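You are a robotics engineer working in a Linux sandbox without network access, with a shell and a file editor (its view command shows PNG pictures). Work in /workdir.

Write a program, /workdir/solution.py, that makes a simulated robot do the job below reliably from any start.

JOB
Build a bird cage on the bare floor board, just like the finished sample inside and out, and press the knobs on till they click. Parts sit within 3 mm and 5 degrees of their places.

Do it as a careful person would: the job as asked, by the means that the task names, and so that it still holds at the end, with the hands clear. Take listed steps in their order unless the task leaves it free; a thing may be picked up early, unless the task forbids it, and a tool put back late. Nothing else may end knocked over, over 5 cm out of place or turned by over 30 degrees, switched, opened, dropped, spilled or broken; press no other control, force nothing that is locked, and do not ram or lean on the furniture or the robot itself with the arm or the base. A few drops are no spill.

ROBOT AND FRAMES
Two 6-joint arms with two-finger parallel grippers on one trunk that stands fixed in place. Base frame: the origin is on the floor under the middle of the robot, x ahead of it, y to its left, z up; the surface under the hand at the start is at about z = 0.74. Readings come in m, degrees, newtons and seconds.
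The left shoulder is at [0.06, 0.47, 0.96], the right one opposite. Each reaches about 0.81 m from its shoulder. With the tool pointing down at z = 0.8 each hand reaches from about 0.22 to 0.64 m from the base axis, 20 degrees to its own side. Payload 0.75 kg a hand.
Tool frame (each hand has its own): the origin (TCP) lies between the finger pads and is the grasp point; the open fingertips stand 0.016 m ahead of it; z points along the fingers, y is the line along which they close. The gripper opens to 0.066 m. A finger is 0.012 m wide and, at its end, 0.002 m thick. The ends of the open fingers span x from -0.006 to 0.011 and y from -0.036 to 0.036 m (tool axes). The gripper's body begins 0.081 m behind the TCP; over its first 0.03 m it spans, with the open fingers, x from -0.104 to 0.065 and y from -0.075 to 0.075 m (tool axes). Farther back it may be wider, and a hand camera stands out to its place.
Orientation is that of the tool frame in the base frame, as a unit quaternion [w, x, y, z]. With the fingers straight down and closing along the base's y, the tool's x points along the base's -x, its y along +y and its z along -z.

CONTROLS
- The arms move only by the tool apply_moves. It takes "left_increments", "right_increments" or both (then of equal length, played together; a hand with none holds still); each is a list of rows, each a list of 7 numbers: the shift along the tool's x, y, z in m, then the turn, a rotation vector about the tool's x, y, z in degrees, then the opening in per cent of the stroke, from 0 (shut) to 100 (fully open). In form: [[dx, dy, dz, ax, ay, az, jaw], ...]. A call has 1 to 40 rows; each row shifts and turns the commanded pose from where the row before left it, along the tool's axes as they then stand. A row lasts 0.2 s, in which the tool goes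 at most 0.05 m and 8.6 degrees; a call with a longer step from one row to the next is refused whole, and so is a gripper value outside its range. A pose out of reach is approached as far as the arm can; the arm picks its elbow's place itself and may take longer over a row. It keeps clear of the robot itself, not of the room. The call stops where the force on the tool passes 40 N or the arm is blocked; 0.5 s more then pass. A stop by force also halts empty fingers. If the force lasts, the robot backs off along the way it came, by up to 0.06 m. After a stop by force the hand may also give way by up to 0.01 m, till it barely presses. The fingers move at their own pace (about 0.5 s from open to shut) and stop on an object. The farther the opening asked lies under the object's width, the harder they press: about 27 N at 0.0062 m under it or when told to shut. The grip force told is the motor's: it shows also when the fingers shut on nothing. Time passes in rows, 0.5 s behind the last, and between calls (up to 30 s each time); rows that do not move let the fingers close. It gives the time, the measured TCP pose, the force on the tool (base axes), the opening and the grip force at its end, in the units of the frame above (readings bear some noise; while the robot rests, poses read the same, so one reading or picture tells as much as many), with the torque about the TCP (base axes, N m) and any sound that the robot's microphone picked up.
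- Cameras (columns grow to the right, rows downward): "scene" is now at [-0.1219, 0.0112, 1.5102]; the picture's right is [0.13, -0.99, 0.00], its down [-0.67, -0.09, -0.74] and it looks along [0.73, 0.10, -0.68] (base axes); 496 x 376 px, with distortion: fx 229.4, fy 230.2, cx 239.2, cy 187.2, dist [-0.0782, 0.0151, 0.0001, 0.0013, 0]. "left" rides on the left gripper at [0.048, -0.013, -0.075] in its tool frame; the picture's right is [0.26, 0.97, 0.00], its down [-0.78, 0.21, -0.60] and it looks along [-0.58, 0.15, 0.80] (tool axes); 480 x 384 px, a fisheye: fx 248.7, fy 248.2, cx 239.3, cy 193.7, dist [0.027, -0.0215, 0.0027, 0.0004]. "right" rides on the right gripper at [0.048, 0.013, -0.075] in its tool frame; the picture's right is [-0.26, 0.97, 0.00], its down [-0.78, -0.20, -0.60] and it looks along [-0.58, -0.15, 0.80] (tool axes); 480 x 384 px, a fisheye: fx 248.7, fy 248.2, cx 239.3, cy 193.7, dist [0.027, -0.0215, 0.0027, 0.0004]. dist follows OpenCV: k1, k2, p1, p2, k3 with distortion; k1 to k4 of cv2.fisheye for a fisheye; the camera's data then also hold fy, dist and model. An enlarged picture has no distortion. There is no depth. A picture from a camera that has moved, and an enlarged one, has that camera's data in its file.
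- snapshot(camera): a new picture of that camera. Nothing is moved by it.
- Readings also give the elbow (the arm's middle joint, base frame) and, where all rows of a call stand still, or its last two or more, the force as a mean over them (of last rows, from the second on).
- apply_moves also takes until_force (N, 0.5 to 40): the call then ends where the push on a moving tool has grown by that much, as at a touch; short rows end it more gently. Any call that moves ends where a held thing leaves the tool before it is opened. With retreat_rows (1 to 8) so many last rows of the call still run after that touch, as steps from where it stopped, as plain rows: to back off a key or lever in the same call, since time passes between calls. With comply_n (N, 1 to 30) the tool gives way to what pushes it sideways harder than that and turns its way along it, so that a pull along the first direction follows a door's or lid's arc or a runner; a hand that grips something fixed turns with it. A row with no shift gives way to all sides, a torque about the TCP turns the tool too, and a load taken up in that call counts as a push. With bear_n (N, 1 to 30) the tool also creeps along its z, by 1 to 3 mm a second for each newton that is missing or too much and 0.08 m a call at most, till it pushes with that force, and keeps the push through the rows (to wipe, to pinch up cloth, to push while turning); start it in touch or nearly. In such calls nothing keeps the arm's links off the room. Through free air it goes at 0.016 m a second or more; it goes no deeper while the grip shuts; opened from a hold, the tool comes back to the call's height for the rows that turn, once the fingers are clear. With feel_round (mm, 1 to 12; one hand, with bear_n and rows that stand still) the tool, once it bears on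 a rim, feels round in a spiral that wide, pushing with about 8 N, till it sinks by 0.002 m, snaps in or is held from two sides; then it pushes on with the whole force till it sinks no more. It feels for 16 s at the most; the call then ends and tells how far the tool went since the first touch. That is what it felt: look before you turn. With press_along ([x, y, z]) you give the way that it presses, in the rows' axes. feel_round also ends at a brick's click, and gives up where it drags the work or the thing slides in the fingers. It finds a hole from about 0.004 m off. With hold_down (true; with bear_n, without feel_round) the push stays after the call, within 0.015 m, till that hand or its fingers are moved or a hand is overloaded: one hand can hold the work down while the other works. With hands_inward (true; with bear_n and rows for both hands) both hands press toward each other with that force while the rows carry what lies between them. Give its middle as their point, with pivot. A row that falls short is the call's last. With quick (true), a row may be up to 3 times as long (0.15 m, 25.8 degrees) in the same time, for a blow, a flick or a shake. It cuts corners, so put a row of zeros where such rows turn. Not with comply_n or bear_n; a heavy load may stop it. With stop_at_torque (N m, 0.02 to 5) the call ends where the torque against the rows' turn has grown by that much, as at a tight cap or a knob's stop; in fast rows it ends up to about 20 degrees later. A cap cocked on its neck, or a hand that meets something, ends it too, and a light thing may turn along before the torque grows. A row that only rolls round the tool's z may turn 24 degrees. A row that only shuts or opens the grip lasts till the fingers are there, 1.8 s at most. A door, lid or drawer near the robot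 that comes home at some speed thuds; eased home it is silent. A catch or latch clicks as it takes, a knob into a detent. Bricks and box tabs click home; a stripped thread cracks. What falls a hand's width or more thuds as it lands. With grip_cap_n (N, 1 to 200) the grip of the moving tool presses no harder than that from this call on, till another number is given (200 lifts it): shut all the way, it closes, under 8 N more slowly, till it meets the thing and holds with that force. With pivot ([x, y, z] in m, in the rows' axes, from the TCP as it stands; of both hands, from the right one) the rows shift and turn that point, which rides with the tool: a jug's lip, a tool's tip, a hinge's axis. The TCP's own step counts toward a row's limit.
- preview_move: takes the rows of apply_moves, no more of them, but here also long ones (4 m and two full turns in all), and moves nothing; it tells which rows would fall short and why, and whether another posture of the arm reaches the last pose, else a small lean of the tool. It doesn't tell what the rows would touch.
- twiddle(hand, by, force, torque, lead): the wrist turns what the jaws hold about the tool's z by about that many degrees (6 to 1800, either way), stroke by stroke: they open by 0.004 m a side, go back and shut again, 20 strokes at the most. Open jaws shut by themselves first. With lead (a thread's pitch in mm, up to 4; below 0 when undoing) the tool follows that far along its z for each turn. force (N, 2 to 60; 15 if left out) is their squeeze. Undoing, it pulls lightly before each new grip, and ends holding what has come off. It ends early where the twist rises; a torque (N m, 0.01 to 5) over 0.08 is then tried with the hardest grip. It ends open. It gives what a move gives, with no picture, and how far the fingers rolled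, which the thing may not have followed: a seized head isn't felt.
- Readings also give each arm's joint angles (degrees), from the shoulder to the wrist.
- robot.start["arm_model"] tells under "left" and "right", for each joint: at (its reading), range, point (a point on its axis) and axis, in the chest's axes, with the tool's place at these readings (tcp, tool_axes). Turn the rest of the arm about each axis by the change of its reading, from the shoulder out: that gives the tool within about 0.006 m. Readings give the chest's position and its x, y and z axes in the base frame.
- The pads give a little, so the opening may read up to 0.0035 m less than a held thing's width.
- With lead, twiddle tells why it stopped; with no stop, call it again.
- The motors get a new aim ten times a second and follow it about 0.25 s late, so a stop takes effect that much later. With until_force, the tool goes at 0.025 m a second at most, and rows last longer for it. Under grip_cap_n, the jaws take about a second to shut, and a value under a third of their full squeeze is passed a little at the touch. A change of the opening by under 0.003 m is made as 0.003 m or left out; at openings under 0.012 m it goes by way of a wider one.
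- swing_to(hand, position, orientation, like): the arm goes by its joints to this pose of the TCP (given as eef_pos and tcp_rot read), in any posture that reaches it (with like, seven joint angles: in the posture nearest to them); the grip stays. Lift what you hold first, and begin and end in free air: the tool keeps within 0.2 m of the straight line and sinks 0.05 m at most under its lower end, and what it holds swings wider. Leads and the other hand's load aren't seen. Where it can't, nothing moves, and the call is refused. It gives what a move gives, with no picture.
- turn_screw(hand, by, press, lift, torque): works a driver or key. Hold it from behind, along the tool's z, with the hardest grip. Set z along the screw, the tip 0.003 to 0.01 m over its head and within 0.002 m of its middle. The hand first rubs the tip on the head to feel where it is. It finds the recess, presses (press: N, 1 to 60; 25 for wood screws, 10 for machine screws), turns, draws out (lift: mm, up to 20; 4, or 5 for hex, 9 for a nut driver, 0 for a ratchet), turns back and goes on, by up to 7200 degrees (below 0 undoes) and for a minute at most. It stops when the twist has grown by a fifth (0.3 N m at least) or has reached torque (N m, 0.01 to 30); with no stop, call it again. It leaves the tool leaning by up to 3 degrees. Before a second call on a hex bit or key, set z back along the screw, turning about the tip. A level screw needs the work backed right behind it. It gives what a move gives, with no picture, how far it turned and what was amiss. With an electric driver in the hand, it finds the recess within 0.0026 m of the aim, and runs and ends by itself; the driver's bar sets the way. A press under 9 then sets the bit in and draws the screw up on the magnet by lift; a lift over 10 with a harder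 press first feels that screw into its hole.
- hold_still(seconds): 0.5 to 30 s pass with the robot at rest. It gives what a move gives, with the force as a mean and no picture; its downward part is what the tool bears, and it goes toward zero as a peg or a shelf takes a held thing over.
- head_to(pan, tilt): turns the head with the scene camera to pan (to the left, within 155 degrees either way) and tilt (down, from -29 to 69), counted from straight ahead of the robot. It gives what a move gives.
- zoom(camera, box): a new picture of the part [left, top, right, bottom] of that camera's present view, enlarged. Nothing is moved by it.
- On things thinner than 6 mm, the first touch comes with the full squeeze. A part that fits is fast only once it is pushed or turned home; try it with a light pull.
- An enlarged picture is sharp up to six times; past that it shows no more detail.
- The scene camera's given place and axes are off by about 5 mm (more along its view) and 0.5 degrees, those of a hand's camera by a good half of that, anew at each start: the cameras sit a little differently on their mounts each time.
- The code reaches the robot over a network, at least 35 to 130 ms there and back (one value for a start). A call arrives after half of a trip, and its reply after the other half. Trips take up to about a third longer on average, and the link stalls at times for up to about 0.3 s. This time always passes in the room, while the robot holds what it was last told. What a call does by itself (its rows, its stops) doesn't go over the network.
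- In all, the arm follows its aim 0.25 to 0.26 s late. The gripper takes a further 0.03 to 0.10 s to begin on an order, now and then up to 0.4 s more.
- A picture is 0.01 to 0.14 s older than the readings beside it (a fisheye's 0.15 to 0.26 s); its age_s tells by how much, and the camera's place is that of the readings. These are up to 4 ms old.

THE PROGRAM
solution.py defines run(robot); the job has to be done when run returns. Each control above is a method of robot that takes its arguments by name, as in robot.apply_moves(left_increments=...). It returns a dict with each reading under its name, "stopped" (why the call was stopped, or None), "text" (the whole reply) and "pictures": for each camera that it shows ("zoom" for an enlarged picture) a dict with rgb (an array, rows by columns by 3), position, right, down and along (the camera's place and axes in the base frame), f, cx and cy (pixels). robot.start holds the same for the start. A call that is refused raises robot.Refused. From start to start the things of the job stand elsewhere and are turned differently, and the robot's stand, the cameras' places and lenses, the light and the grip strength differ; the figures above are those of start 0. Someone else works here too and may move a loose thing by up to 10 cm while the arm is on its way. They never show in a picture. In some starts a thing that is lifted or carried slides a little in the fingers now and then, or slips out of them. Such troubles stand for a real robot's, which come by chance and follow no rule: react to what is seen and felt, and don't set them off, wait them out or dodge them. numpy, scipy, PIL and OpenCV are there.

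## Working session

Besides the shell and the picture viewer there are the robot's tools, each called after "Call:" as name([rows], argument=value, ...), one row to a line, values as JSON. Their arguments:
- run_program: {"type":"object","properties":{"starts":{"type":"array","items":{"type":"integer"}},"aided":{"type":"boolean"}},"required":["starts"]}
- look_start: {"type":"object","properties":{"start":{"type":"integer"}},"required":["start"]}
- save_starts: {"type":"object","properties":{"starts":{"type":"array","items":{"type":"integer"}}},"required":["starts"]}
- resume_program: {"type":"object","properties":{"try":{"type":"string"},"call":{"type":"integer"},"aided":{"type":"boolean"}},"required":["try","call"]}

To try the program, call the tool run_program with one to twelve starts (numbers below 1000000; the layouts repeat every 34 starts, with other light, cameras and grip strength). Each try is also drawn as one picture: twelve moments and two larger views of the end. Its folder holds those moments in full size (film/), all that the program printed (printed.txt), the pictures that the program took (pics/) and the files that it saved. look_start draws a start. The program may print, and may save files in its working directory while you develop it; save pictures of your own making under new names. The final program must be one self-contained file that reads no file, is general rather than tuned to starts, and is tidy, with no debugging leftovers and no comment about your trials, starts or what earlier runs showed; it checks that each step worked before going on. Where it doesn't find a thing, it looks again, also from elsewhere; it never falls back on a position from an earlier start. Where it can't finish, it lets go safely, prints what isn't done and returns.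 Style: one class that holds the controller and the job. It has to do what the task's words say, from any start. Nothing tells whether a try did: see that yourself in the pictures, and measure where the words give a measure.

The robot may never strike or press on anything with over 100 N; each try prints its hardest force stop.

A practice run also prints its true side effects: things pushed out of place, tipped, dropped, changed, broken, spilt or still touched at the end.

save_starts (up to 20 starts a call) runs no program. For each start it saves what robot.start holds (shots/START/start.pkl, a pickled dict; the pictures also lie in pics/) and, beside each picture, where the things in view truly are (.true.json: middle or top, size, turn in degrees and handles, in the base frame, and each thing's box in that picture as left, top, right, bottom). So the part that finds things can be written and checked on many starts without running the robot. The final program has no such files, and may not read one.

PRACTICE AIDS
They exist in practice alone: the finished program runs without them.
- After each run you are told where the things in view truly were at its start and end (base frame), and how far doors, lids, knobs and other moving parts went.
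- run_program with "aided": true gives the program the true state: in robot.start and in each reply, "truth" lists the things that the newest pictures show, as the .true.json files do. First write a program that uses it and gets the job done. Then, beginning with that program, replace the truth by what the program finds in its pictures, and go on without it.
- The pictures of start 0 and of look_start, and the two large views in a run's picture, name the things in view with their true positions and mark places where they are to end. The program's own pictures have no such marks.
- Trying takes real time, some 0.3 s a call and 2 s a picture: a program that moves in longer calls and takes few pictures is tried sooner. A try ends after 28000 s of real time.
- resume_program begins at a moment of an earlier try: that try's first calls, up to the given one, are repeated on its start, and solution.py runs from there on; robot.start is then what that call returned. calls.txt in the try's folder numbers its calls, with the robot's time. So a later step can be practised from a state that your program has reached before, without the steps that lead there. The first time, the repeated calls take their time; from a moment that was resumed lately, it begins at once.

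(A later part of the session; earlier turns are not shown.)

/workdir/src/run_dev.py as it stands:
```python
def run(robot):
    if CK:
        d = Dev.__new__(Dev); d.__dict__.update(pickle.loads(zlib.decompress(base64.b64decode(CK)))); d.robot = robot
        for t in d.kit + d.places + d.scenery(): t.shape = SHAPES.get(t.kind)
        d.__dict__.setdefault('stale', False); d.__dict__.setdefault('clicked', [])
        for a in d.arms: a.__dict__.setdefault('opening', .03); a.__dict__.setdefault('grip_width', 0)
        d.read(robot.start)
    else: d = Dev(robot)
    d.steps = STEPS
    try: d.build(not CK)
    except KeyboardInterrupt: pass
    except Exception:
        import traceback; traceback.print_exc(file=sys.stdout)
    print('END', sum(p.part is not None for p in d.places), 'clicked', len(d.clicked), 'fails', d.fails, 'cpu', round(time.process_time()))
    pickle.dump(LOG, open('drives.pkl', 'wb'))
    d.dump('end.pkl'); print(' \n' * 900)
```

Call:
run_program(starts=[34,37,38,39,40,41])

```text
start 34: the program ran to its end; ended at 1641 s after 1203 calls; force stops 0; side effects: none; picture: runs/021_start34/film.png
truly, at the start (base frame, m): cage floor board middle [0.523, 0.126, 0.75], turned 91.0 degrees; cage post middle [0.352, -0.177, 0.84], turned -89.0 degrees; cage post middle [0.353, -0.227, 0.84], turned -89.0 degrees; cage post middle [0.354, -0.277, 0.84], turned -89.0 degrees; cage post middle [0.355, -0.327, 0.84], turned -89.0 degrees; short cage wall middle [0.458, 0.393, 0.822], turned -68.0 degrees; short cage wall middle [0.523, 0.42, 0.822], turned -68.0 degrees; cage door wall middle [0.587, 0.446, 0.822], turned -68.0 degrees; long cage wall middle [0.652, 0.472, 0.822], turned -68.0 degrees; bird perch middle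 [0.351, -0.127, 0.788], turned -89.0 degrees; seed cup middle [0.439, -0.093, 0.756], turned -95.0 degrees; cage roof middle [0.523, -0.326, 0.76], turned 77.0 degrees; corner knob middle [0.281, 0.193, 0.75], turned -108.0 degrees; corner knob middle [0.262, -0.024, 0.75], turned -94.0 degrees; corner knob middle [0.373, 0.426, 0.75], turned 6.0 degrees; corner knob middle [0.289, -0.181, 0.75], turned -85.0 degrees
truly, at the end (base frame, m): cage floor board middle [0.407, 0.071, 0.75], turned 90.0 degrees; cage post middle [0.494, 0.181, 0.842], turned -1.0 degrees; cage post middle [0.329, 0.179, 0.841], turned 90.0 degrees; cage post middle [0.465, -0.038, 0.84], turned 90.0 degrees; cage post middle [0.329, -0.036, 0.84], turned 0.0 degrees; short cage wall middle [0.458, 0.393, 0.822], turned -68.0 degrees; short cage wall middle [0.397, 0.18, 0.834], turned 1.0 degrees; cage door wall middle [0.587, 0.446, 0.822], turned -68.0 degrees; long cage wall middle [0.652, 0.472, 0.822], turned -68.0 degrees; bird perch middle [0.397, 0.026, 0.788], turned 90.0 degrees; seed cup middle [0.398, 0.123, 0.762], turned -145.0 degrees; cage roof middle [0.523, -0.326, 0.76], turned 77.0 degrees; corner knob middle [0.332, 0.325, 0.75], turned 21.0 degrees; corner knob middle [0.318, -0.46, 0.75], turned 110.0 degrees; corner knob middle [0.373, 0.426, 0.75], turned 6.0 degrees; corner knob middle [0.289, -0.181, 0.75], turned -85.0 degrees
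-5.09 -8.39]
== @1180 straighten post 2/postR left 0.0
  [313@1192] match scene ok board:0.97/233 perch 1/postR:0.91/154 post 2/postR:0.36/124 all 0.82 strain 0.7 moved [0.02 0.   0.  ] [-0.   -0.    0.01] 0.2s
  [314@1193] best_of scene post 3/postR n=9 worth 0.82 at [328.99 181.22 840.53] 90 0.4s
  [315@1194] best_of scene post 5/postR n=9 worth 0.81 at [330.36 -34.62 840.51] -0 0.4s
  [316@1195] best_of scene post 4/postR n=9 worth 0.87 at [466.06 -34.95 840.49] 89 0.4s
  [317@1196] best_of scene post 2/postR n=9 worth 0.50 at [466.23 178.16 840.4 ] 2 0.4s
   leans [-0.01  2.32  0.56  0.54 -0.31  0.09  0.63 -7.41]
== @1196 straighten post 2/postR left 0.0
END 7 clicked 0 fails 1 cpu 184

start 37: the program ran to its end; ended at 1104 s after 746 calls; force stops 0; side effects: none; picture: runs/021_start37/film.png
truly, at the start (base frame, m): cage floor board middle [0.511, 0.162, 0.75], turned -9.0 degrees; cage post middle [0.386, -0.104, 0.84], turned -95.0 degrees; cage post middle [0.382, -0.154, 0.84], turned -95.0 degrees; cage post middle [0.378, -0.204, 0.84], turned -95.0 degrees; cage post middle [0.373, -0.254, 0.84], turned -95.0 degrees; short cage wall middle [0.34, 0.39, 0.822], turned -88.0 degrees; short cage wall middle [0.41, 0.393, 0.822], turned -88.0 degrees; cage door wall middle [0.48, 0.396, 0.822], turned -88.0 degrees; long cage wall middle [0.55, 0.399, 0.822], turned -88.0 degrees; bird perch middle [0.391, -0.055, 0.788], turned -95.0 degrees; seed cup middle [0.285, -0.257, 0.756], turned 159.0 degrees; cage roof middle [0.581, -0.228, 0.76], turned 165.0 degrees; corner knob middle [0.283, 0.312, 0.75], turned 125.0 degrees; corner knob middle [0.299, 0.178, 0.75], turned 37.0 degrees; corner knob middle [0.313, 0.13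, 0.75], turned -94.0 degrees; corner knob middle [0.326, 0.24, 0.75], turned 34.0 degrees
truly, at the end (base frame, m): cage floor board middle [0.377, 0.103, 0.75], turned -4.0 degrees; cage post middle [0.491, 0.171, 0.84], turned -4.0 degrees; cage post middle [0.481, 0.036, 0.841], turned -5.0 degrees; cage post middle [0.265, 0.052, 0.84], turned -95.0 degrees; cage post middle [0.275, 0.188, 0.84], turned -94.0 degrees; short cage wall middle [0.486, 0.104, 0.834], turned 85.0 degrees; short cage wall middle [0.27, 0.12, 0.834], turned -94.0 degrees; cage door wall middle [0.373, 0.044, 0.834], turned -4.0 degrees; long cage wall middle [0.384, 0.18, 0.834], turned -4.0 degrees; bird perch middle [0.333, 0.115, 0.788], turned -4.0 degrees; seed cup middle [0.43, 0.107, 0.762], turned 91.0 degrees; cage roof middle [0.378, 0.112, 0.931], turned 175.0 degrees; corner knob middle [0.265, 0.052, 0.932], turned -158.0 degrees; corner knob middle [0.275, 0.188, 0.932], turned -148.0 degrees; corner knob middle [0.491, 0.171, 0.932], turned 46.0 degrees; corner knob middle [0.481, 0.036, 0.932], turned -178.0 degrees
1 moved [ 0.08 -0.18  0.18] [ 0.08 -0.23  0.07] 0.4s
  [159@733] match left+right ok knob 2:0.80/173 board:0.70/7 perch 1/postR:0.00/0 all 0.60 strain 2.0 moved [0.04 0.28 0.14] [ 0.3  -0.26  0.08] 0.5s
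   plug off -6.7 [ 0.32 -0.46  9.23] [-0.12 -0.37  0.33] tool [ 0.16 -0.19  0.18]
   press 14 [ 0.53 -0.35  1.77] [-3.3, 3.6, 9.5]
   press 21 [0.06 0.25 1.54] [-1.4, 2.5, 14.2]
   press 28 [ 0.34 -0.49  1.52] [7.4, -14.5, 15.7]
  TEXT 738 heard: snap
   press 34 [-0.21  0.16  0.88] [7.1, -14.6, 18.4]
  [160@744] match scene+left+right ok knob 2:0.72/250 board:0.53/48 perch 1/postR:0.00/0 all 0.62 strain 3.6 moved [ 0.07 -0.07  0.92] [-0.06 -0.05 -0.03] 0.7s
END 15 clicked 4 fails 2 cpu 144

start 38: the program ran to its end; ended at 1273 s after 885 calls; force stops 0; side effects: none; picture: runs/021_start38/film.png
truly, at the start (base frame, m): cage floor board middle [0.573, 0.055, 0.75], turned -10.0 degrees; cage post middle [0.345, -0.129, 0.84], turned -88.0 degrees; cage post middle [0.347, -0.179, 0.84], turned -88.0 degrees; cage post middle [0.349, -0.229, 0.84], turned -88.0 degrees; cage post middle [0.351, -0.279, 0.84], turned -88.0 degrees; short cage wall middle [0.49, 0.381, 0.822], turned -87.0 degrees; short cage wall middle [0.56, 0.384, 0.822], turned -87.0 degrees; cage door wall middle [0.63, 0.387, 0.822], turned -87.0 degrees; long cage wall middle [0.7, 0.39, 0.822], turned -87.0 degrees; bird perch middle [0.343, -0.079, 0.788], turned -88.0 degrees; seed cup middle [0.45, -0.419, 0.756], turned 116.0 degrees; cage roof middle [0.56, -0.191, 0.76], turned -177.0 degrees; corner knob middle [0.421, 0.295, 0.75], turned 26.0 degrees; corner knob middle [0.544, 0.242, 0.75], turned 44.0 degrees; corner knob middle [0.376, 0.204, 0.75], turned -15.0 degrees; corner knob middle [0.599, 0.211, 0.75], turned 27.0 degrees
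truly, at the end (base frame, m): cage floor board middle [0.421, 0.088, 0.75], turned 1.0 degrees; cage post middle [0.528, 0.166, 0.841], turned 1.0 degrees; cage post middle [0.53, 0.03, 0.84], turned 0.0 degrees; cage post middle [0.312, 0.164, 0.84], turned 91.0 degrees; cage post middle [0.313, 0.027, 0.841], turned 1.0 degrees; short cage wall middle [0.529, 0.099, 0.834], turned 91.0 degrees; short cage wall middle [0.312, 0.096, 0.834], turned -90.0 degrees; cage door wall middle [0.421, 0.029, 0.834], turned 1.0 degrees; long cage wall middle [0.419, 0.165, 0.834], turned 1.0 degrees; bird perch middle [0.376, 0.097, 0.788], turned 1.0 degrees; seed cup middle [0.473, 0.098, 0.762], turned 53.0 degrees; cage roof middle [0.421, 0.097, 0.931], turned -179.0 degrees; corner knob middle [0.312, 0.164, 0.932], turned -166.0 degrees; corner knob middle [0.313, 0.027, 0.933], turned -138.0 degrees; corner knob middle [0.53, 0.03, 0.932], turned -155.0 degrees; corner knob middle [0.528, 0.166, 0.932], turned 57.0 degrees
all 0.51 strain 2.0 moved [ 0.37  0.13 -0.15] [ 0.3  -0.59 -0.16] 0.5s
  [191@872] match left+right ok knob 3:0.37/278 board:0.00/0 perch 1/postR:0.00/0 all 0.50 strain 1.9 moved [ 0.38  0.12 -0.15] [ 0.33 -0.6  -0.36] 0.5s
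   plug off -7.6 [-0.38  0.55  8.22] [-0.52 -0.54  0.1 ] tool [-0.66  0.4  -0.84]
   press 14 [ 0.09 -0.07  1.67] [0.1, -0.3, 11.0]
   press 21 [ 0.35  0.21 -2.12] [0.8, -1.9, 13.4]
   press 28 [-1.31  3.99 -2.04] [2.7, -8.5, 6.9]
   press 34 [ 1.02 -0.94 -2.14] [0.3, -8.2, 11.9]
  [192@883] match scene+left+right ok knob 3:0.83/295 board:0.73/71 perch 1/postR:0.89/60 all 0.67 strain 4.2 moved [-0.57 -0.5   1.96] [ 0.08 -0.07 -0.01] 0.8s
END 15 clicked 3 fails 4 cpu 158

start 39: the program ran to its end; ended at 1100 s after 805 calls; force stops 0; side effects: none; picture: runs/021_start39/film.png
truly, at the start (base frame, m): cage floor board middle [0.478, -0.082, 0.75], turned -88.0 degrees; cage post middle [0.324, -0.339, 0.84], turned -96.0 degrees; cage post middle [0.319, -0.389, 0.84], turned -96.0 degrees; cage post middle [0.314, -0.439, 0.84], turned -96.0 degrees; cage post middle [0.309, -0.488, 0.84], turned -96.0 degrees; short cage wall middle [0.42, 0.226, 0.822], turned -84.0 degrees; short cage wall middle [0.489, 0.233, 0.822], turned -84.0 degrees; cage door wall middle [0.559, 0.24, 0.822], turned -84.0 degrees; long cage wall middle [0.629, 0.247, 0.822], turned -84.0 degrees; bird perch middle [0.329, -0.289, 0.788], turned -96.0 degrees; seed cup middle [0.445, -0.408, 0.756], turned 150.0 degrees; cage roof middle [0.601, -0.403, 0.76], turned -91.0 degrees; corner knob middle [0.336, 0.008, 0.75], turned 119.0 degrees; corner knob middle [0.28, 0.109, 0.75], turned 152.0 degrees; corner knob middle [0.305, -0.101, 0.75], turned -80.0 degrees; corner knob middle [0.642, -0.1, 0.75], turned -47.0 degrees
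truly, at the end (base frame, m): cage floor board middle [0.372, -0.023, 0.75], turned -106.0 degrees; cage post middle [0.476, 0.059, 0.84], turned 74.0 degrees; cage post middle [0.345, 0.097, 0.841], turned -16.0 degrees; cage post middle [0.285, -0.11, 0.84], turned -106.0 degrees; cage post middle [0.415, -0.149, 0.841], turned -107.0 degrees; short cage wall middle [0.411, 0.078, 0.834], turned -16.0 degrees; short cage wall middle [0.35, -0.13, 0.834], turned -17.0 degrees; cage door wall middle [0.315, -0.007, 0.834], turned -107.0 degrees; long cage wall middle [0.446, -0.046, 0.834], turned -106.0 degrees; bird perch middle [0.393, 0.018, 0.788], turned 74.0 degrees; seed cup middle [0.365, -0.075, 0.762], turned -158.0 degrees; cage roof middle [0.38, -0.026, 0.931], turned -106.0 degrees; corner knob middle [0.476, 0.059, 0.932], turned 58.0 degrees; corner knob middle [0.346, 0.097, 0.932], turned 49.0 degrees; corner knob middle [0.285, -0.11, 0.932], turned 128.0 degrees; corner knob middle [0.415, -0.149, 0.932], turned -22.0 degrees
0.88/47 perch 1/postR:0.53/59 all 0.70 strain 3.3 moved [-0.25  0.1   0.06] [ 0.08  0.25 -0.13] 0.5s
  [168@793] match scene+left+right ok knob 3:0.59/264 board:0.94/47 perch 1/postR:0.57/71 all 0.63 strain 3.1 moved [ 0.06 -0.16  0.11] [ 0.24  0.1  -0.1 ] 0.5s
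   plug off -6.6 [-0.68  1.68  9.4 ] [ 0.19 -0.06  0.24] tool [-0.49 -1.18  0.39]
   press 14 [0.36 0.42 1.7 ] [3.1, 1.0, 11.5]
   press 21 [0.02 0.18 1.51] [10.2, 4.0, 15.0]
  TEXT 797 heard: snap
   press 28 [1.66 1.6  0.5 ] [-4.6, -3.0, 20.9]
  [169@803] match scene+left+right ok knob 3:0.82/296 board:0.82/48 perch 1/postR:0.68/77 all 0.66 strain 3.4 moved [0.27 0.21 1.07] [ 0.34  0.02 -0.08] 0.5s
END 15 clicked 4 fails 1 cpu 142

start 40: the program ran to its end; ended at 1579 s after 1178 calls; force stops 0; side effects: none; picture: runs/021_start40/film.png
truly, at the start (base frame, m): cage floor board middle [0.562, 0.059, 0.75], turned -61.0 degrees; cage post middle [0.367, -0.203, 0.84], turned -93.0 degrees; cage post middle [0.364, -0.253, 0.84], turned -93.0 degrees; cage post middle [0.361, -0.303, 0.84], turned -93.0 degrees; cage post middle [0.359, -0.353, 0.84], turned -93.0 degrees; short cage wall middle [0.421, 0.427, 0.822], turned -111.0 degrees; short cage wall middle [0.486, 0.401, 0.822], turned -111.0 degrees; cage door wall middle [0.551, 0.375, 0.822], turned -111.0 degrees; long cage wall middle [0.616, 0.35, 0.822], turned -111.0 degrees; bird perch middle [0.369, -0.153, 0.788], turned -93.0 degrees; seed cup middle [0.376, -0.024, 0.756], turned 23.0 degrees; cage roof middle [0.655, -0.38, 0.76], turned 111.0 degrees; corner knob middle [0.306, -0.052, 0.75], turned 169.0 degrees; corner knob middle [0.49, -0.178, 0.75], turned 143.0 degrees; corner knob middle [0.39, 0.152, 0.75], turned -95.0 degrees; corner knob middle [0.36, 0.219, 0.75], turned -127.0 degrees
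truly, at the end (base frame, m): cage floor board middle [0.426, 0.016, 0.75], turned -46.0 degrees; cage post middle [0.425, 0.149, 0.843], turned 44.0 degrees; cage post middle [0.556, -0.009, 0.84], turned 44.0 degrees; cage post middle [0.29, 0.053, 0.843], turned -47.0 degrees; cage post middle [0.458, -0.103, 0.84], turned -137.0 degrees; short cage wall middle [0.345, 0.105, 0.837], turned 44.0 degrees; short cage wall middle [0.486, 0.401, 0.822], turned -111.0 degrees; cage door wall middle [0.551, 0.375, 0.822], turned -111.0 degrees; long cage wall middle [0.616, 0.35, 0.822], turned -111.0 degrees; bird perch middle [0.401, 0.054, 0.788], turned -46.0 degrees; seed cup middle [0.468, -0.016, 0.762], turned -23.0 degrees; cage roof middle [0.655, -0.38, 0.76], turned 111.0 degrees; corner knob middle [0.378, -0.508, 0.75], turned -101.0 degrees; corner knob middle [0.49, -0.178, 0.75], turned 143.0 degrees; corner knob middle [0.411, 0.275, 0.75], turned 156.0 degrees; corner knob middle [0.36, 0.219, 0.75], turned -127.0 degrees
0 straighten post 4/postR right 0.0
  [314@1164] match scene ok board:0.95/259 perch 1/postR:0.84/107 post 2/postR:0.11/135 all 0.54 strain 0.6 moved [-0.   -0.01  0.  ] [-0.   -0.    0.02] 0.2s
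  [315@1165] best_of scene post 3/postR n=9 worth 0.84 at [548.66  -7.01 840.49] 45 0.4s
  [316@1166] best_of scene post 2/postR n=9 worth 0.00 at [398.6  147.98 840.5 ] 44 0.4s
  [317@1167] best_of scene post 4/postR n=9 worth 0.50 at [297.69  57.05 840.3 ] -47 0.5s
  [318@1168] best_of scene post 5/postR n=9 worth 0.88 at [ 450.82 -101.98  840.48] -134 0.4s
   leans [  0.14   0.18   0.    -0.   -10.57   0.38   0.43   0.31]
== @1168 straighten post 4/postR right 0.0
END 7 clicked 0 fails 1 cpu 194

start 41: the program ran to its end; ended at 754 s after 478 calls; force stops 0; side effects: cage right is still touched; picture: runs/021_start41/film.png
truly, at the start (base frame, m): cage floor board middle [0.526, 0.108, 0.75], turned -6.0 degrees; cage post middle [0.413, -0.106, 0.84], turned -89.0 degrees; cage post middle [0.414, -0.156, 0.84], turned -89.0 degrees; cage post middle [0.415, -0.206, 0.84], turned -89.0 degrees; cage post middle [0.415, -0.256, 0.84], turned -89.0 degrees; short cage wall middle [0.362, 0.391, 0.822], turned -91.0 degrees; short cage wall middle [0.432, 0.39, 0.822], turned -91.0 degrees; cage door wall middle [0.502, 0.389, 0.822], turned -91.0 degrees; long cage wall middle [0.572, 0.389, 0.822], turned -91.0 degrees; bird perch middle [0.413, -0.056, 0.788], turned -89.0 degrees; seed cup middle [0.318, 0.031, 0.756], turned 64.0 degrees; cage roof middle [0.649, -0.135, 0.76], turned 167.0 degrees; corner knob middle [0.698, 0.253, 0.75], turned -30.0 degrees; corner knob middle [0.319, 0.093, 0.75], turned 74.0 degrees; corner knob middle [0.332, 0.231, 0.75], turned 4.0 degrees; corner knob middle [0.341, -0.154, 0.75], turned -34.0 degrees
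truly, at the end (base frame, m): cage floor board middle [0.418, 0.097, 0.75], turned 1.0 degrees; cage post middle [0.525, 0.176, 0.84], turned -89.0 degrees; cage post middle [0.527, 0.04, 0.84], turned 1.0 degrees; cage post middle [0.311, 0.037, 0.84], turned -89.0 degrees; cage post middle [0.309, 0.173, 0.84], turned -87.0 degrees; short cage wall middle [0.362, 0.391, 0.822], turned -91.0 degrees; short cage wall middle [0.308, 0.108, 0.989], turned -89.0 degrees; cage door wall middle [0.502, 0.389, 0.822], turned -91.0 degrees; long cage wall middle [0.572, 0.389, 0.822], turned -91.0 degrees; bird perch middle [0.373, 0.106, 0.788], turned 1.0 degrees; seed cup middle [0.47, 0.108, 0.762], turned 140.0 degrees; cage roof middle [0.649, -0.135, 0.76], turned 167.0 degrees; corner knob middle [0.698, 0.253, 0.75], turned -30.0 degrees; corner knob middle [0.448, -0.388, 0.75], turned 48.0 degrees; corner knob middle [0.527, 0.549, 0.75], turned 14.0 degrees; corner knob middle [0.341, -0.154, 0.75], turned -34.0 degrees
0.92/218 all 0.86 strain 1.7 moved [-0.62 -0.25  0.1 ] [-0.11  0.18 -0.01] 0.4s
  [121@478] match scene+left+right+scene+left+right BAD short wall 2/wallR:0.89/1583 board:0.94/847 perch 1/postR:0.78/733 all 0.85 strain 8.9 moved [0. 0. 0.] [0. 0. 0.] 0.7s
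  [122@478] match scene+left+right+scene+left+right BAD short wall 2/wallR:0.92/1590 board:0.93/847 perch 1/postR:0.79/733 all 0.86 strain 8.1 moved [0. 0. 0.] [0. 0. 0.] 0.8s
  [123@478] match scene+left+right+scene+left+right BAD short wall 2/wallR:0.76/1591 board:0.94/848 perch 1/postR:0.76/754 all 0.81 strain 8.0 moved [0. 0. 0.] [0. 0. 0.] 1.1s
the short wall 2 of the wall rack isn't seen in the fingers
END 6 clicked 0 fails 8 cpu 92
```

```bash
cd /workdir && wc -l src/*.py && ls runs | tail -20 && cat show.sh mk.sh
```

```text
   113 src/a_geom.py
   231 src/b_shapes.py
   358 src/c_vision.py
   104 src/d_arm.py
    61 src/d_grips.py
   323 src/e_move.py
   227 src/f_look.py
   239 src/g_plan.py
   410 src/h_job.py
   102 src/kin.py
    10 src/run1.py
     8 src/run2.py
    16 src/run_dev.py
    71 src/z_dev.py
  2273 total
011_start5
012_start0
013_start1
014_start1
015_start0
015_start1
016_start0
016_start1
016_start11
016_start31
017_start1
018_start1
019_start1
020_start1
021_start34
021_start37
021_start38
021_start39
021_start40
021_start41
#!/bin/bash
# show.sh run : short log
grep -v "^  \[" /workdir/runs/$1/printed.txt | grep -v '^ *$' | cut -c1-${2:-170}
#!/bin/bash
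# mk.sh [checkpoint] [steps] : dev build
cd /workdir; cat src/[a-h]_*.py src/z_dev.py > solution.py
python3 - "$@" <<'P' >> solution.py
import sys,base64,zlib
a=sys.argv[1:]+['','']
print('CK=%r'%(base64.b64encode(zlib.compress(open(a[0],'rb').read())).decode() if a[0] not in('','-') else None))
print('STEPS=%s'%(a[1] or 999))
P
cat src/run_dev.py >> solution.py; python3 -m py_compile solution.py
```

```bash
cd /workdir && cat src/h_job.py
```

```text
    # ------------------------------------------------------------ taking and putting down

    def confirm(self, thing):
        """Look at a thing that should be about where it is believed to be, and at what it stands with."""
        lead = thing.parent or thing
        group = [thing] + [other for other in self.group_of(lead) if other is not thing and other in self.things]
        loosen(self.belief, lead, (1.5, 1.5, 0), (0, 0, 5 if lead.kind == "knob" else 0.5))
        views = self.views_of(samples(thing), [thing], 0.03)
        if lead.kind == "knob":
            good = self.best_of([thing], knob_turns(world(thing), 45), views, (4, 4, 0), (0, 0, 15), 0.55)
        else:
            good = self.match(views, group).good
        if not good:
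            if thing is lead:
                self.forget(thing)
            raise RuntimeError(f"the {thing.name} isn't where it was")

    def approach(self, plan):
        """Bring the open fingers to just before their grip."""
        self.park(self.other(plan.arm))
        plan.arm.opening = plan.how.opening
        self.set_jaws(plan.arm, plan.how.opening, plan.how.squeeze)
        self.travel(plan.arm, plan.take)

    def reach(self, plan):
        """Bring the fingers round a thing, after a last look at it."""
        arm, part = plan.arm, plan.part
        self.approach(plan)
        self.confirm(part)
        moved = difference(world(part) @ plan.grip, plan.start @ plan.grip)
        if length(moved[:3]) > 0.012 or length(moved[3:]) > 20 * DEG:
            raise RuntimeError(f"the {part.name} has moved")
        grip = world(part) @ plan.grip
        self.slide(arm, grip @ shift(z=-0.6 * BACK_OFF), grip)
        if not self.settle(arm, grip, [PINCH], 0.0012) and length(difference(world(arm.tool), grip)[:3]) > 0.004:
            raise RuntimeError(f"the fingers don't get round the {part.name}")

    def settle(self, arm, tool, points, tolerance, tries=3):
        """Correct the arm until points of the tool's frame are where they would be with the tool at this pose."""
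        for attempt in range(tries + 1):
            if np.abs(apply(world(arm.tool), points) - apply(tool, points)).max() < tolerance:
                return True
            if attempt < tries:
                self.slide(arm, tool, pace=0.1)
        return False

    def take(self, plan):
        """Grip a part and lift it, unless it is held already."""
        arm, part, how = plan.arm, plan.part, plan.how
        if arm.held is part:
            return
        self.reach(plan)
        self.set_jaws(arm, 0)
        if not -0.008 < arm.width - how.width < 0.007 or arm.width < 0.001:
            raise RuntimeError(f"the fingers missed the {part.name}")
        attach(part, arm.tool)
        arm.held, arm.grip_width = part, arm.width
        for place in self.places:
            place.part = None if place.part is part else place.part
        if how is HANDLING[part.kind]:
            # The pads square the part up and centre it between them.
            off = difference(pose(-PINCH) @ part.local @ plan.grip @ pose(PINCH), np.eye(4)) * (1, 0, 1, 0, 1, 0)
            part.local = pose(PINCH + off[:3], rot(off[3:])) @ pose(-PINCH) @ inv(plan.grip)
        self.slacken(arm, 3, afresh=True)
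        self.slide(arm, shift(z=how.lift) @ world(arm.tool), pace=0.25, touching=True)

    def slacken(self, arm, scale, afresh=False):
        """Allow for the held part to have slid and turned between the pads."""
        T = world(arm.tool)
        loosen(self.belief, arm.held, scale * np.array((0.5, 0.15, 0.5)), scale * np.array((0.25, 0.8, 0.25)), T, afresh,
               apply(T, PINCH))

    def sight(self, arm, patches, slack):
        """See the held part anew together with the cage, round each patch of points."""
        part, cage = arm.held, self.group_of(self.board)
        views = [view for points in patches for view in self.views_of(points, [part, *cage])]
        memory, best, score = remember(self.belief), None, 0
        for scale in (slack, 5, 12):
            self.slacken(arm, scale)
            result = self.match(views, [part, *cage])
            if result.good and result.match[part.name] > score + 0.04:
                best, score = remember(self.belief), result.match[part.name]
            recall(self.belief, memory)
            if score > 1.5 * fair_match(part):
                break
        if not best:
            raise RuntimeError(f"the {part.name} isn't seen in the fingers")
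        recall(self.belief, best)

    @staticmethod
    def tool_for(arm, T):
        """The tool's pose that brings the held part to this one."""
        return T @ inv(arm.held.local)

    def let_go(self, arm, width):
        """Open the fingers a little and back off along them."""
        if arm.held:
            attach(arm.held, None)
            arm.held = None
        arm.opening = width
        self.set_jaws(arm, width)
        self.slide(arm, world(arm.tool) @ shift(z=-BACK_OFF), touching=True)

    def lay_aside(self, plan):
        arm, part = plan.arm, plan.part
        self.take(plan)
        self.travel(arm, plan.hover)
        goal = plan.goal @ plan.grip
        self.slide(arm, shift(z=0.008) @ goal, shift(z=0.0005) @ goal, pace=0.25, touching=True)
        self.let_go(arm, plan.how.opening)
        T = world(part)
        yaw = heading(T[:, 2] if part.kind == "knob" else T[:, 0])
        put(part, flat(*centre(part)[:2], 0, yaw) @ RESTS[part.kind])
        loosen(self.belief, part, (3, 3, 0), (0, 0, 4), afresh=True)
        self.confirm(part)

    # ------------------------------------------------------------ dragging

    def pull(self, plan):
        """Drag the board or a rack along the plan's path."""
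        arm, thing = plan.arm, plan.part
        self.reach(plan)
        self.set_jaws(arm, plan.how.width + 0.008 if plan.how.opening < plan.how.width else 0)
        grip = inv(world(thing)) @ world(arm.tool)
        end = plan.path[-1] @ grip
        self.slide(arm, *(plan.path @ grip), pace=0.4, touching=True)
        beyond = nudged(end, difference(end, world(arm.tool)) * (1, 1, 0, 0, 0, 1))  # the soft arm trails under the load
        if self.line(arm, beyond) is not None:
            self.slide(arm, beyond, pace=0.3, touching=True)
        self.slide(arm, world(arm.tool), touching=True)
        T, pivot = world(arm.tool) @ inv(grip), world(arm.tool)[:3, 3]
        put(thing, flat(*T[:2, 3], 0, heading(T[:, 0])) @ RESTS[thing.kind])
        self.let_go(arm, plan.how.opening)
        slips = pose(pivot) @ about(2, np.arange(-40, 41, 10)) @ pose(-pivot) @ world(thing)
        if not self.best_of(self.group_of(thing), slips, self.views_of(samples(thing), [thing], 0.04), (5, 5, 0), (0, 0, 4)):
            self.forget(thing)

    def drag(self, thing, goal):
        """Lay a thing that is in the way aside, or else pull the board or a rack toward a goal."""
        sweep = self.sweep(thing, goal)
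        plan = cheapest(self.plan_aside(part, swept(thing, sweep.path)) for part in sweep.in_way)
        if np.isfinite(plan.cost):
            return self.lay_aside(plan)
        plan = self.plan_pull(thing, sweep.path)
        if not np.isfinite(plan.cost):
            raise RuntimeError(f"the {thing.name} can't be dragged within reach")
        return self.pull(plan)

    # ------------------------------------------------------------ fitting the parts

    def watch(self, arm, points, depth):
        """Bring the other hand's camera to where it sees the points from the side, clear of the arm's way."""
        way = [swept(part, [shift(z=-depth - HOVER) @ world(part) @ shift(z=z) for z in (0, -BACK_OFF)])
               for part in arm.body[-3:]]

        def aslant(ways, _):
            return 2 * np.abs(ways[:, 0]) + 4 * np.abs(ways[:, 2] + 0.55)

        self.go_to_see(self.other(arm), points, preference=aslant, but=[arm.held, self.board],
                       keep_off=[np.concatenate(boxes) for boxes in zip(*way)])

    def beside_pegs(self, arm, plan):
        """Joint angles that hold a wall a little to one side of its place over the posts, clear of their pegs."""
        tools = [pose(0.022 * side * plan.goal[:3, 1]) @ self.links_at(arm, plan.hover)[6] for side in (1, -1)]
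        joints = self.joints_for(arm, np.array(tools))[:, int(plan.hover[4] < 0)]
        return joints[np.nan_to_num(awkwardness(joints), nan=np.inf).argmin()]

    def home_of(self, part, seated):
        """A part's pose when it is seated so on the board; the roof and the knobs go where their pegs stand."""
        T = world(self.board) @ seated
        if part.kind in ("roof", "knob"):
            pegs = np.array([apply(world(post), UP * PEG_TOP * MM)[:2] for post in self.placed("post")])
            T[:2, 3] = pegs.mean(0) if part.kind == "roof" else pegs[length(pegs - T[:2, 3]).argmin()]
        return T

    def fit_part(self, plan):
        """Take a part and put it in its place on the board."""
        arm, part, how = plan.arm, plan.part, plan.how
        seated = inv(world(self.board)) @ plan.goal
        self.take(plan)
        self.travel(arm, self.beside_pegs(arm, plan) if "wall" in part.kind else plan.hover)
        mouth = apply(shift(z=how.depth) @ world(self.board) @ seated, feet_of(part))
        self.watch(arm, mouth, how.depth - how.drop)
        loosen(self.belief, self.board, (0.7, 0.7, 0), (0, 0, 0.3))
        self.sight(arm, [np.vstack([mouth, samples(part)])], 1)
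        if "wall" in part.kind:
            self.thread_wall(arm, seated)
        else:
            self.plug(arm, seated, how.depth, mouth)
        self.slide(arm, self.tool_for(arm, shift(z=how.drop) @ self.home_of(part, seated)), pace=0.2, touching=True)
        if part.kind == "knob":
            self.press(arm, part)
        self.let_go(arm, how.width + 0.01)
        self.seat(part, self.board, self.home_of(part, seated))
        plan.place.part = part
        self.confirm(part)

    def plug(self, arm, seated, depth, mouth):
        """Start the held part in its socket or on its pegs: try a short way, and look whether it has gone in."""
        part, feet = arm.held, feet_of(arm.held)

        def tool_at(height, aside=(0, 0)):
            return self.tool_for(arm, shift(*np.multiply(aside, MM), depth + height * MM) @ self.home_of(part, seated))

        def look(slack):
            self.sight(arm, [np.vstack([mouth, samples(part)])] + [mouth] * (part.kind in ("post", "perch")), slack)
            return apply(world(part), feet)[:, 2].max() - mouth[0, 2]

        for miss in ((0, 0), (0, 0), (1, 1), (-1, -1), (1, -1), (-1, 1), (0, 0)):
            self.slide(arm, tool_at(4, miss), pace=0.2)
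            look(0.3)
            self.settle(arm, tool_at(3, miss), apply(part.local, feet), 0.0008)
            self.slide(arm, tool_at(-7, miss), pace=0.12, touching=True)
            loosen(self.belief, self.board, (0.3, 0.3, 0), (0, 0, 0.1))
            height = look(2)
            off = inv(world(self.board) @ seated) @ world(part)
            print("   plug off", round(height / MM, 1), off[:3, 3] / MM, rotvec(off) / DEG, "tool", difference(world(arm.tool), tool_at(-7))[:3] / MM)
            if height < -0.0035:
                return
            self.slide(arm, shift(z=0.012) @ world(arm.tool), pace=0.2, touching=True)
        raise RuntimeError(f"the {part.name} doesn't go in")

    def thread_wall(self, arm, seated):
        """Bring the held wall into the grooves of its two posts, one corner after the other."""
        wall = arm.held
        half = wall.shape.halves[0, 0]
        feet = np.array([(-half, 0, 0), (half, 0, 0)])
        posts = [min(self.placed("post"), key=lambda post: length(post.local[:3, 3] - foot)) for foot in apply(seated, feet)]

        def grooves():
            """Where the wall's lower corners go into the posts' tops."""
            out = []
            for post, inward in zip(posts, (seated[:3, 0], -seated[:3, 0])):
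                side = np.rint(post.local[:3, :3].T @ inward)
                out.append(apply(world(post), (7 * side + UP * POST_HEIGHT) * MM))
            return np.array(out)

        def tool_at(heights, along, across=(0, 0)):
            """In mm: the corners' heights over the posts, the shift along the wall, and each corner's shift across."""
            ends = grooves()
            ends += MM * (np.outer(heights, UP) + np.outer(across, unit(np.cross(UP, ends[1] - ends[0]))))
            way = unit(ends[1] - ends[0])
            side = unit(np.cross(UP, way))
            axes = np.array([way, side, np.cross(way, side)]).T
            return self.tool_for(arm, pose(ends.mean(0) + along * MM * way, axes))

        def look(slack):
            for post in posts:
                loosen(self.belief, post, (0.1, 0.1, 0), (0.2, 0.2, 0.3), world(post))
            self.sight(arm, [end + CUBE * 0.008 for end in grooves()], slack)
            print("   corners", ((apply(world(wall), feet) - grooves()) @ (world(self.board) @ seated)[:3, :3]).ravel() / MM)
            return (apply(world(wall), feet) - grooves())[:, 2] / MM

        self.slide(arm, tool_at((HOVER / MM, HOVER / MM), 0), pace=0.15)
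        entered = 0
        for miss in (0, 0, 0, 0.6, -0.6, 0, 1.2, -1.2, 0.6, -0.6, 1.8, -1.8):
            heights, along, across = (((3, 11), 1.2, (miss, 0)), ((-5, 3), -1.0, (0, miss)))[entered]
            self.slide(arm, tool_at(heights, along, across), pace=0.1, touching=bool(entered))
            look(0.3)
            self.settle(arm, tool_at(heights, along, across), apply(wall.local, feet), 0.0005, 2)
            self.slide(arm, tool_at(np.subtract(heights, 8), along, across), pace=0.08, touching=True)
            entered = int(np.sum(np.cumprod(look(1.5) < -2)))
            if entered == 2:
                self.slide(arm, self.tool_for(arm, shift(z=(POST_HEIGHT - 25) * MM) @ world(self.board) @ seated), pace=0.1,
                           touching=True)
                return
        raise RuntimeError(f"the {wall.name} doesn't go into its grooves")

    def press(self, arm, knob):
        """Push down on the knob in the fingers, harder each time, until it is heard to click."""
        goal = shift(z=-0.002) @ world(arm.tool)
        for force in (14, 21, 28, 34):
            if knob in self.clicked or self.slide(arm, goal, pace=0.1, force=-force * UP, touching=True):
                break
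            print("   press", force, difference(world(arm.tool), goal)[:3] / MM, self.last[arm.name + "_force"])
        self.slide(arm, world(arm.tool), pace=0.1, touching=True)

    def placed(self, kind):
        return [place.part for place in self.places if place.kind == kind and place.part]

    def lean_of(self, place):
        """How far the peg of the post in this place stands off its middle, in the post's frame."""
        post = place.part
        upright = min(self.goals(place, world(self.board)), key=lambda T: length(difference(T, world(post))[3:]))
        views = self.views_of(apply(upright, (CUBE * (10, 10, 30) + UP * POST_HEIGHT) * MM), self.group_of(self.board))
        leans = [upright] + [upright @ about(2, way) @ about(0, 3) @ about(2, -way) for way in range(0, 360, 45)]
        if not self.best_of([post], leans, views, 0.3, (1, 1, 2)):
            self.seat(post, self.board, upright)
        return apply(inv(upright) @ world(post), UP * PEG_TOP * MM)[:2], upright

    def leaning_post(self):
        """A plan to close the fingers round the peg of a post that has jammed askew; None if all stand upright."""
        for arm in self.arms:
            self.park(arm)
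        self.confirm(self.board)
        leans = [(*self.lean_of(place), place.part) for place in self.places if place.kind == "post"]
        print("   leans", np.array([lean[0] for lean in leans]).ravel() / MM)
        off, upright, post = max(leans, key=lambda lean: length(lean[0]))
        if length(off) < 0.0025:
            return None
        self.seat(post, self.board, upright)
        how = handling("post", 9, 2 * length(off) / MM + 14, 0, [(0, 0, PEG_TOP - 8)], heading(off) + np.array((-90, 90)),
                       range(0, 76, 15), leaning(20, 80))
        plans = [SimpleNamespace(cost=cost, arm=arm, part=post, how=how, grip=grip, take=take)
                 for arm, *offer in self.offers(post, how) for grip, cost, take in zip(*offer)]
        if not plans:
            raise RuntimeError(f"the {post.name} leans, and no hand gets at it")
        return cheapest(plans)

    def straighten(self, plan):
        arm, grip = plan.arm, world(plan.part) @ plan.grip
        self.approach(plan)
        self.slide(arm, grip)
        self.settle(arm, grip, [PINCH], 0.0008)
        self.set_jaws(arm, plan.how.width)
        self.let_go(arm, plan.how.opening)

    # ------------------------------------------------------------ the job

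    def next_step(self):
        """Do the next thing that is to be done."""
        held = [arm.held for arm in self.arms if arm.held]
        if self.board not in self.things:
            raise RuntimeError("the board isn't found")
        for arm in self.arms:
            if len(arm.visited) < 4:
                return self.calibrate(arm)
        if self.site is None:
            self.search()
            self.site = self.building_site()
            for rack in self.racks:
                rack.home = world(rack).copy()
        if not any(place.part for place in self.places) and not held:
            off = difference(self.site, world(self.board))
            if length(off[:3]) > 0.012 or length(off[3:]) > 5 * DEG:
                return self.drag(self.board, self.site)
            plan = cheapest(self.plan_aside(knob) for knob in self.hemmed_in())
            if np.isfinite(plan.cost):
                return self.lay_aside(plan)
        for rack in self.racks:
            if len(self.group_of(rack)) == 1 and self.displacement(world(rack), rack.home) > 1.2 and not held:
                return self.drag(rack, rack.home)
        places = next(filter(None, ([place for place in self.places if place.kind in stage and not place.part]
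                                    for stage in STAGES)))
        if ("wall" in places[0].kind or places[0].kind == "roof") and not held:
            plan = self.leaning_post()
            if plan:
                return self.straighten(plan)
        parts = held or [part for part in self.parts if part in self.things and part.parent is not self.board
                         and any(place.kind == part.kind for place in places)]
        if not parts:
            self.gather()
            self.search()
            raise RuntimeError(f"no {places[0].kind} is at hand")
        plan = self.first_of(parts, places)
        if plan.cost > 3 and plan.part.kind in RESTS:
            aside = self.plan_aside(plan.part)
            if aside.cost < plan.cost + 1:
                with self.supposing([(plan.part, aside.goal)]):
                    later = cheapest(self.plans_for(plan.part, places)).cost
                if later + 2 < plan.cost:
                    return self.lay_aside(aside)
        if plan.cost > 6 and not held:
            # A part that one arm has placed may be moved on by the other one.
            relay = cheapest(self.plans_for(place.part, [plan.place])[0] for place in self.places
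                             if place.part and place.kind == plan.place.kind and place.kind != "knob"
                             and self.plans_for(plan.part, [place])[0].cost + 3 < plan.cost)
            if relay.cost + 3 < plan.cost:
                return self.fit_part(relay)
        if plan.cost > 9 and plan.part.parent in self.racks and "wall" in plan.part.kind:
            return self.drag(plan.part.parent, self.rack_site(plan.part))
        if not np.isfinite(plan.cost):
            raise RuntimeError(f"the {plan.part.name} can't be brought to its place")
        return self.fit_part(plan)

    def withdraw(self, arm):
        """Lift what a hand holds out of where it sticks, or else open the fingers and back them off."""
        if arm.held:
            rises = np.array([shift(z=z) for z in np.arange(0, 0.2, 0.01)])
            clear = self.room(arm.held, rises @ world(arm.held), self.obstacles(arm, other_arm=False)) > 0.001
            self.slide(arm, shift(z=0.01) @ rises[clear.argmax()] @ world(arm.tool), pace=0.2, touching=True)
        elif self.gaps(arm, arm.joints[None], self.obstacles(arm))[0] < 0.008 or arm.jaw == 0:
            self.let_go(arm, arm.opening)

    def recover(self):
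        """Get the hands clear after a step has failed."""
        for arm in self.arms:
            try:
                self.withdraw(arm)
                if not arm.held:
                    self.park(arm)
            except RuntimeError as trouble:
                print(trouble)

    def build(self, afresh=True):
        if afresh:
            self.look_round()
        for _ in range(60):
            if all(place.part for place in self.places):
                break
            try:
                self.review()
                self.next_step()
            except RuntimeError as trouble:
                print(trouble)
                self.recover()
        for arm in self.arms:
            self.park(arm)
```

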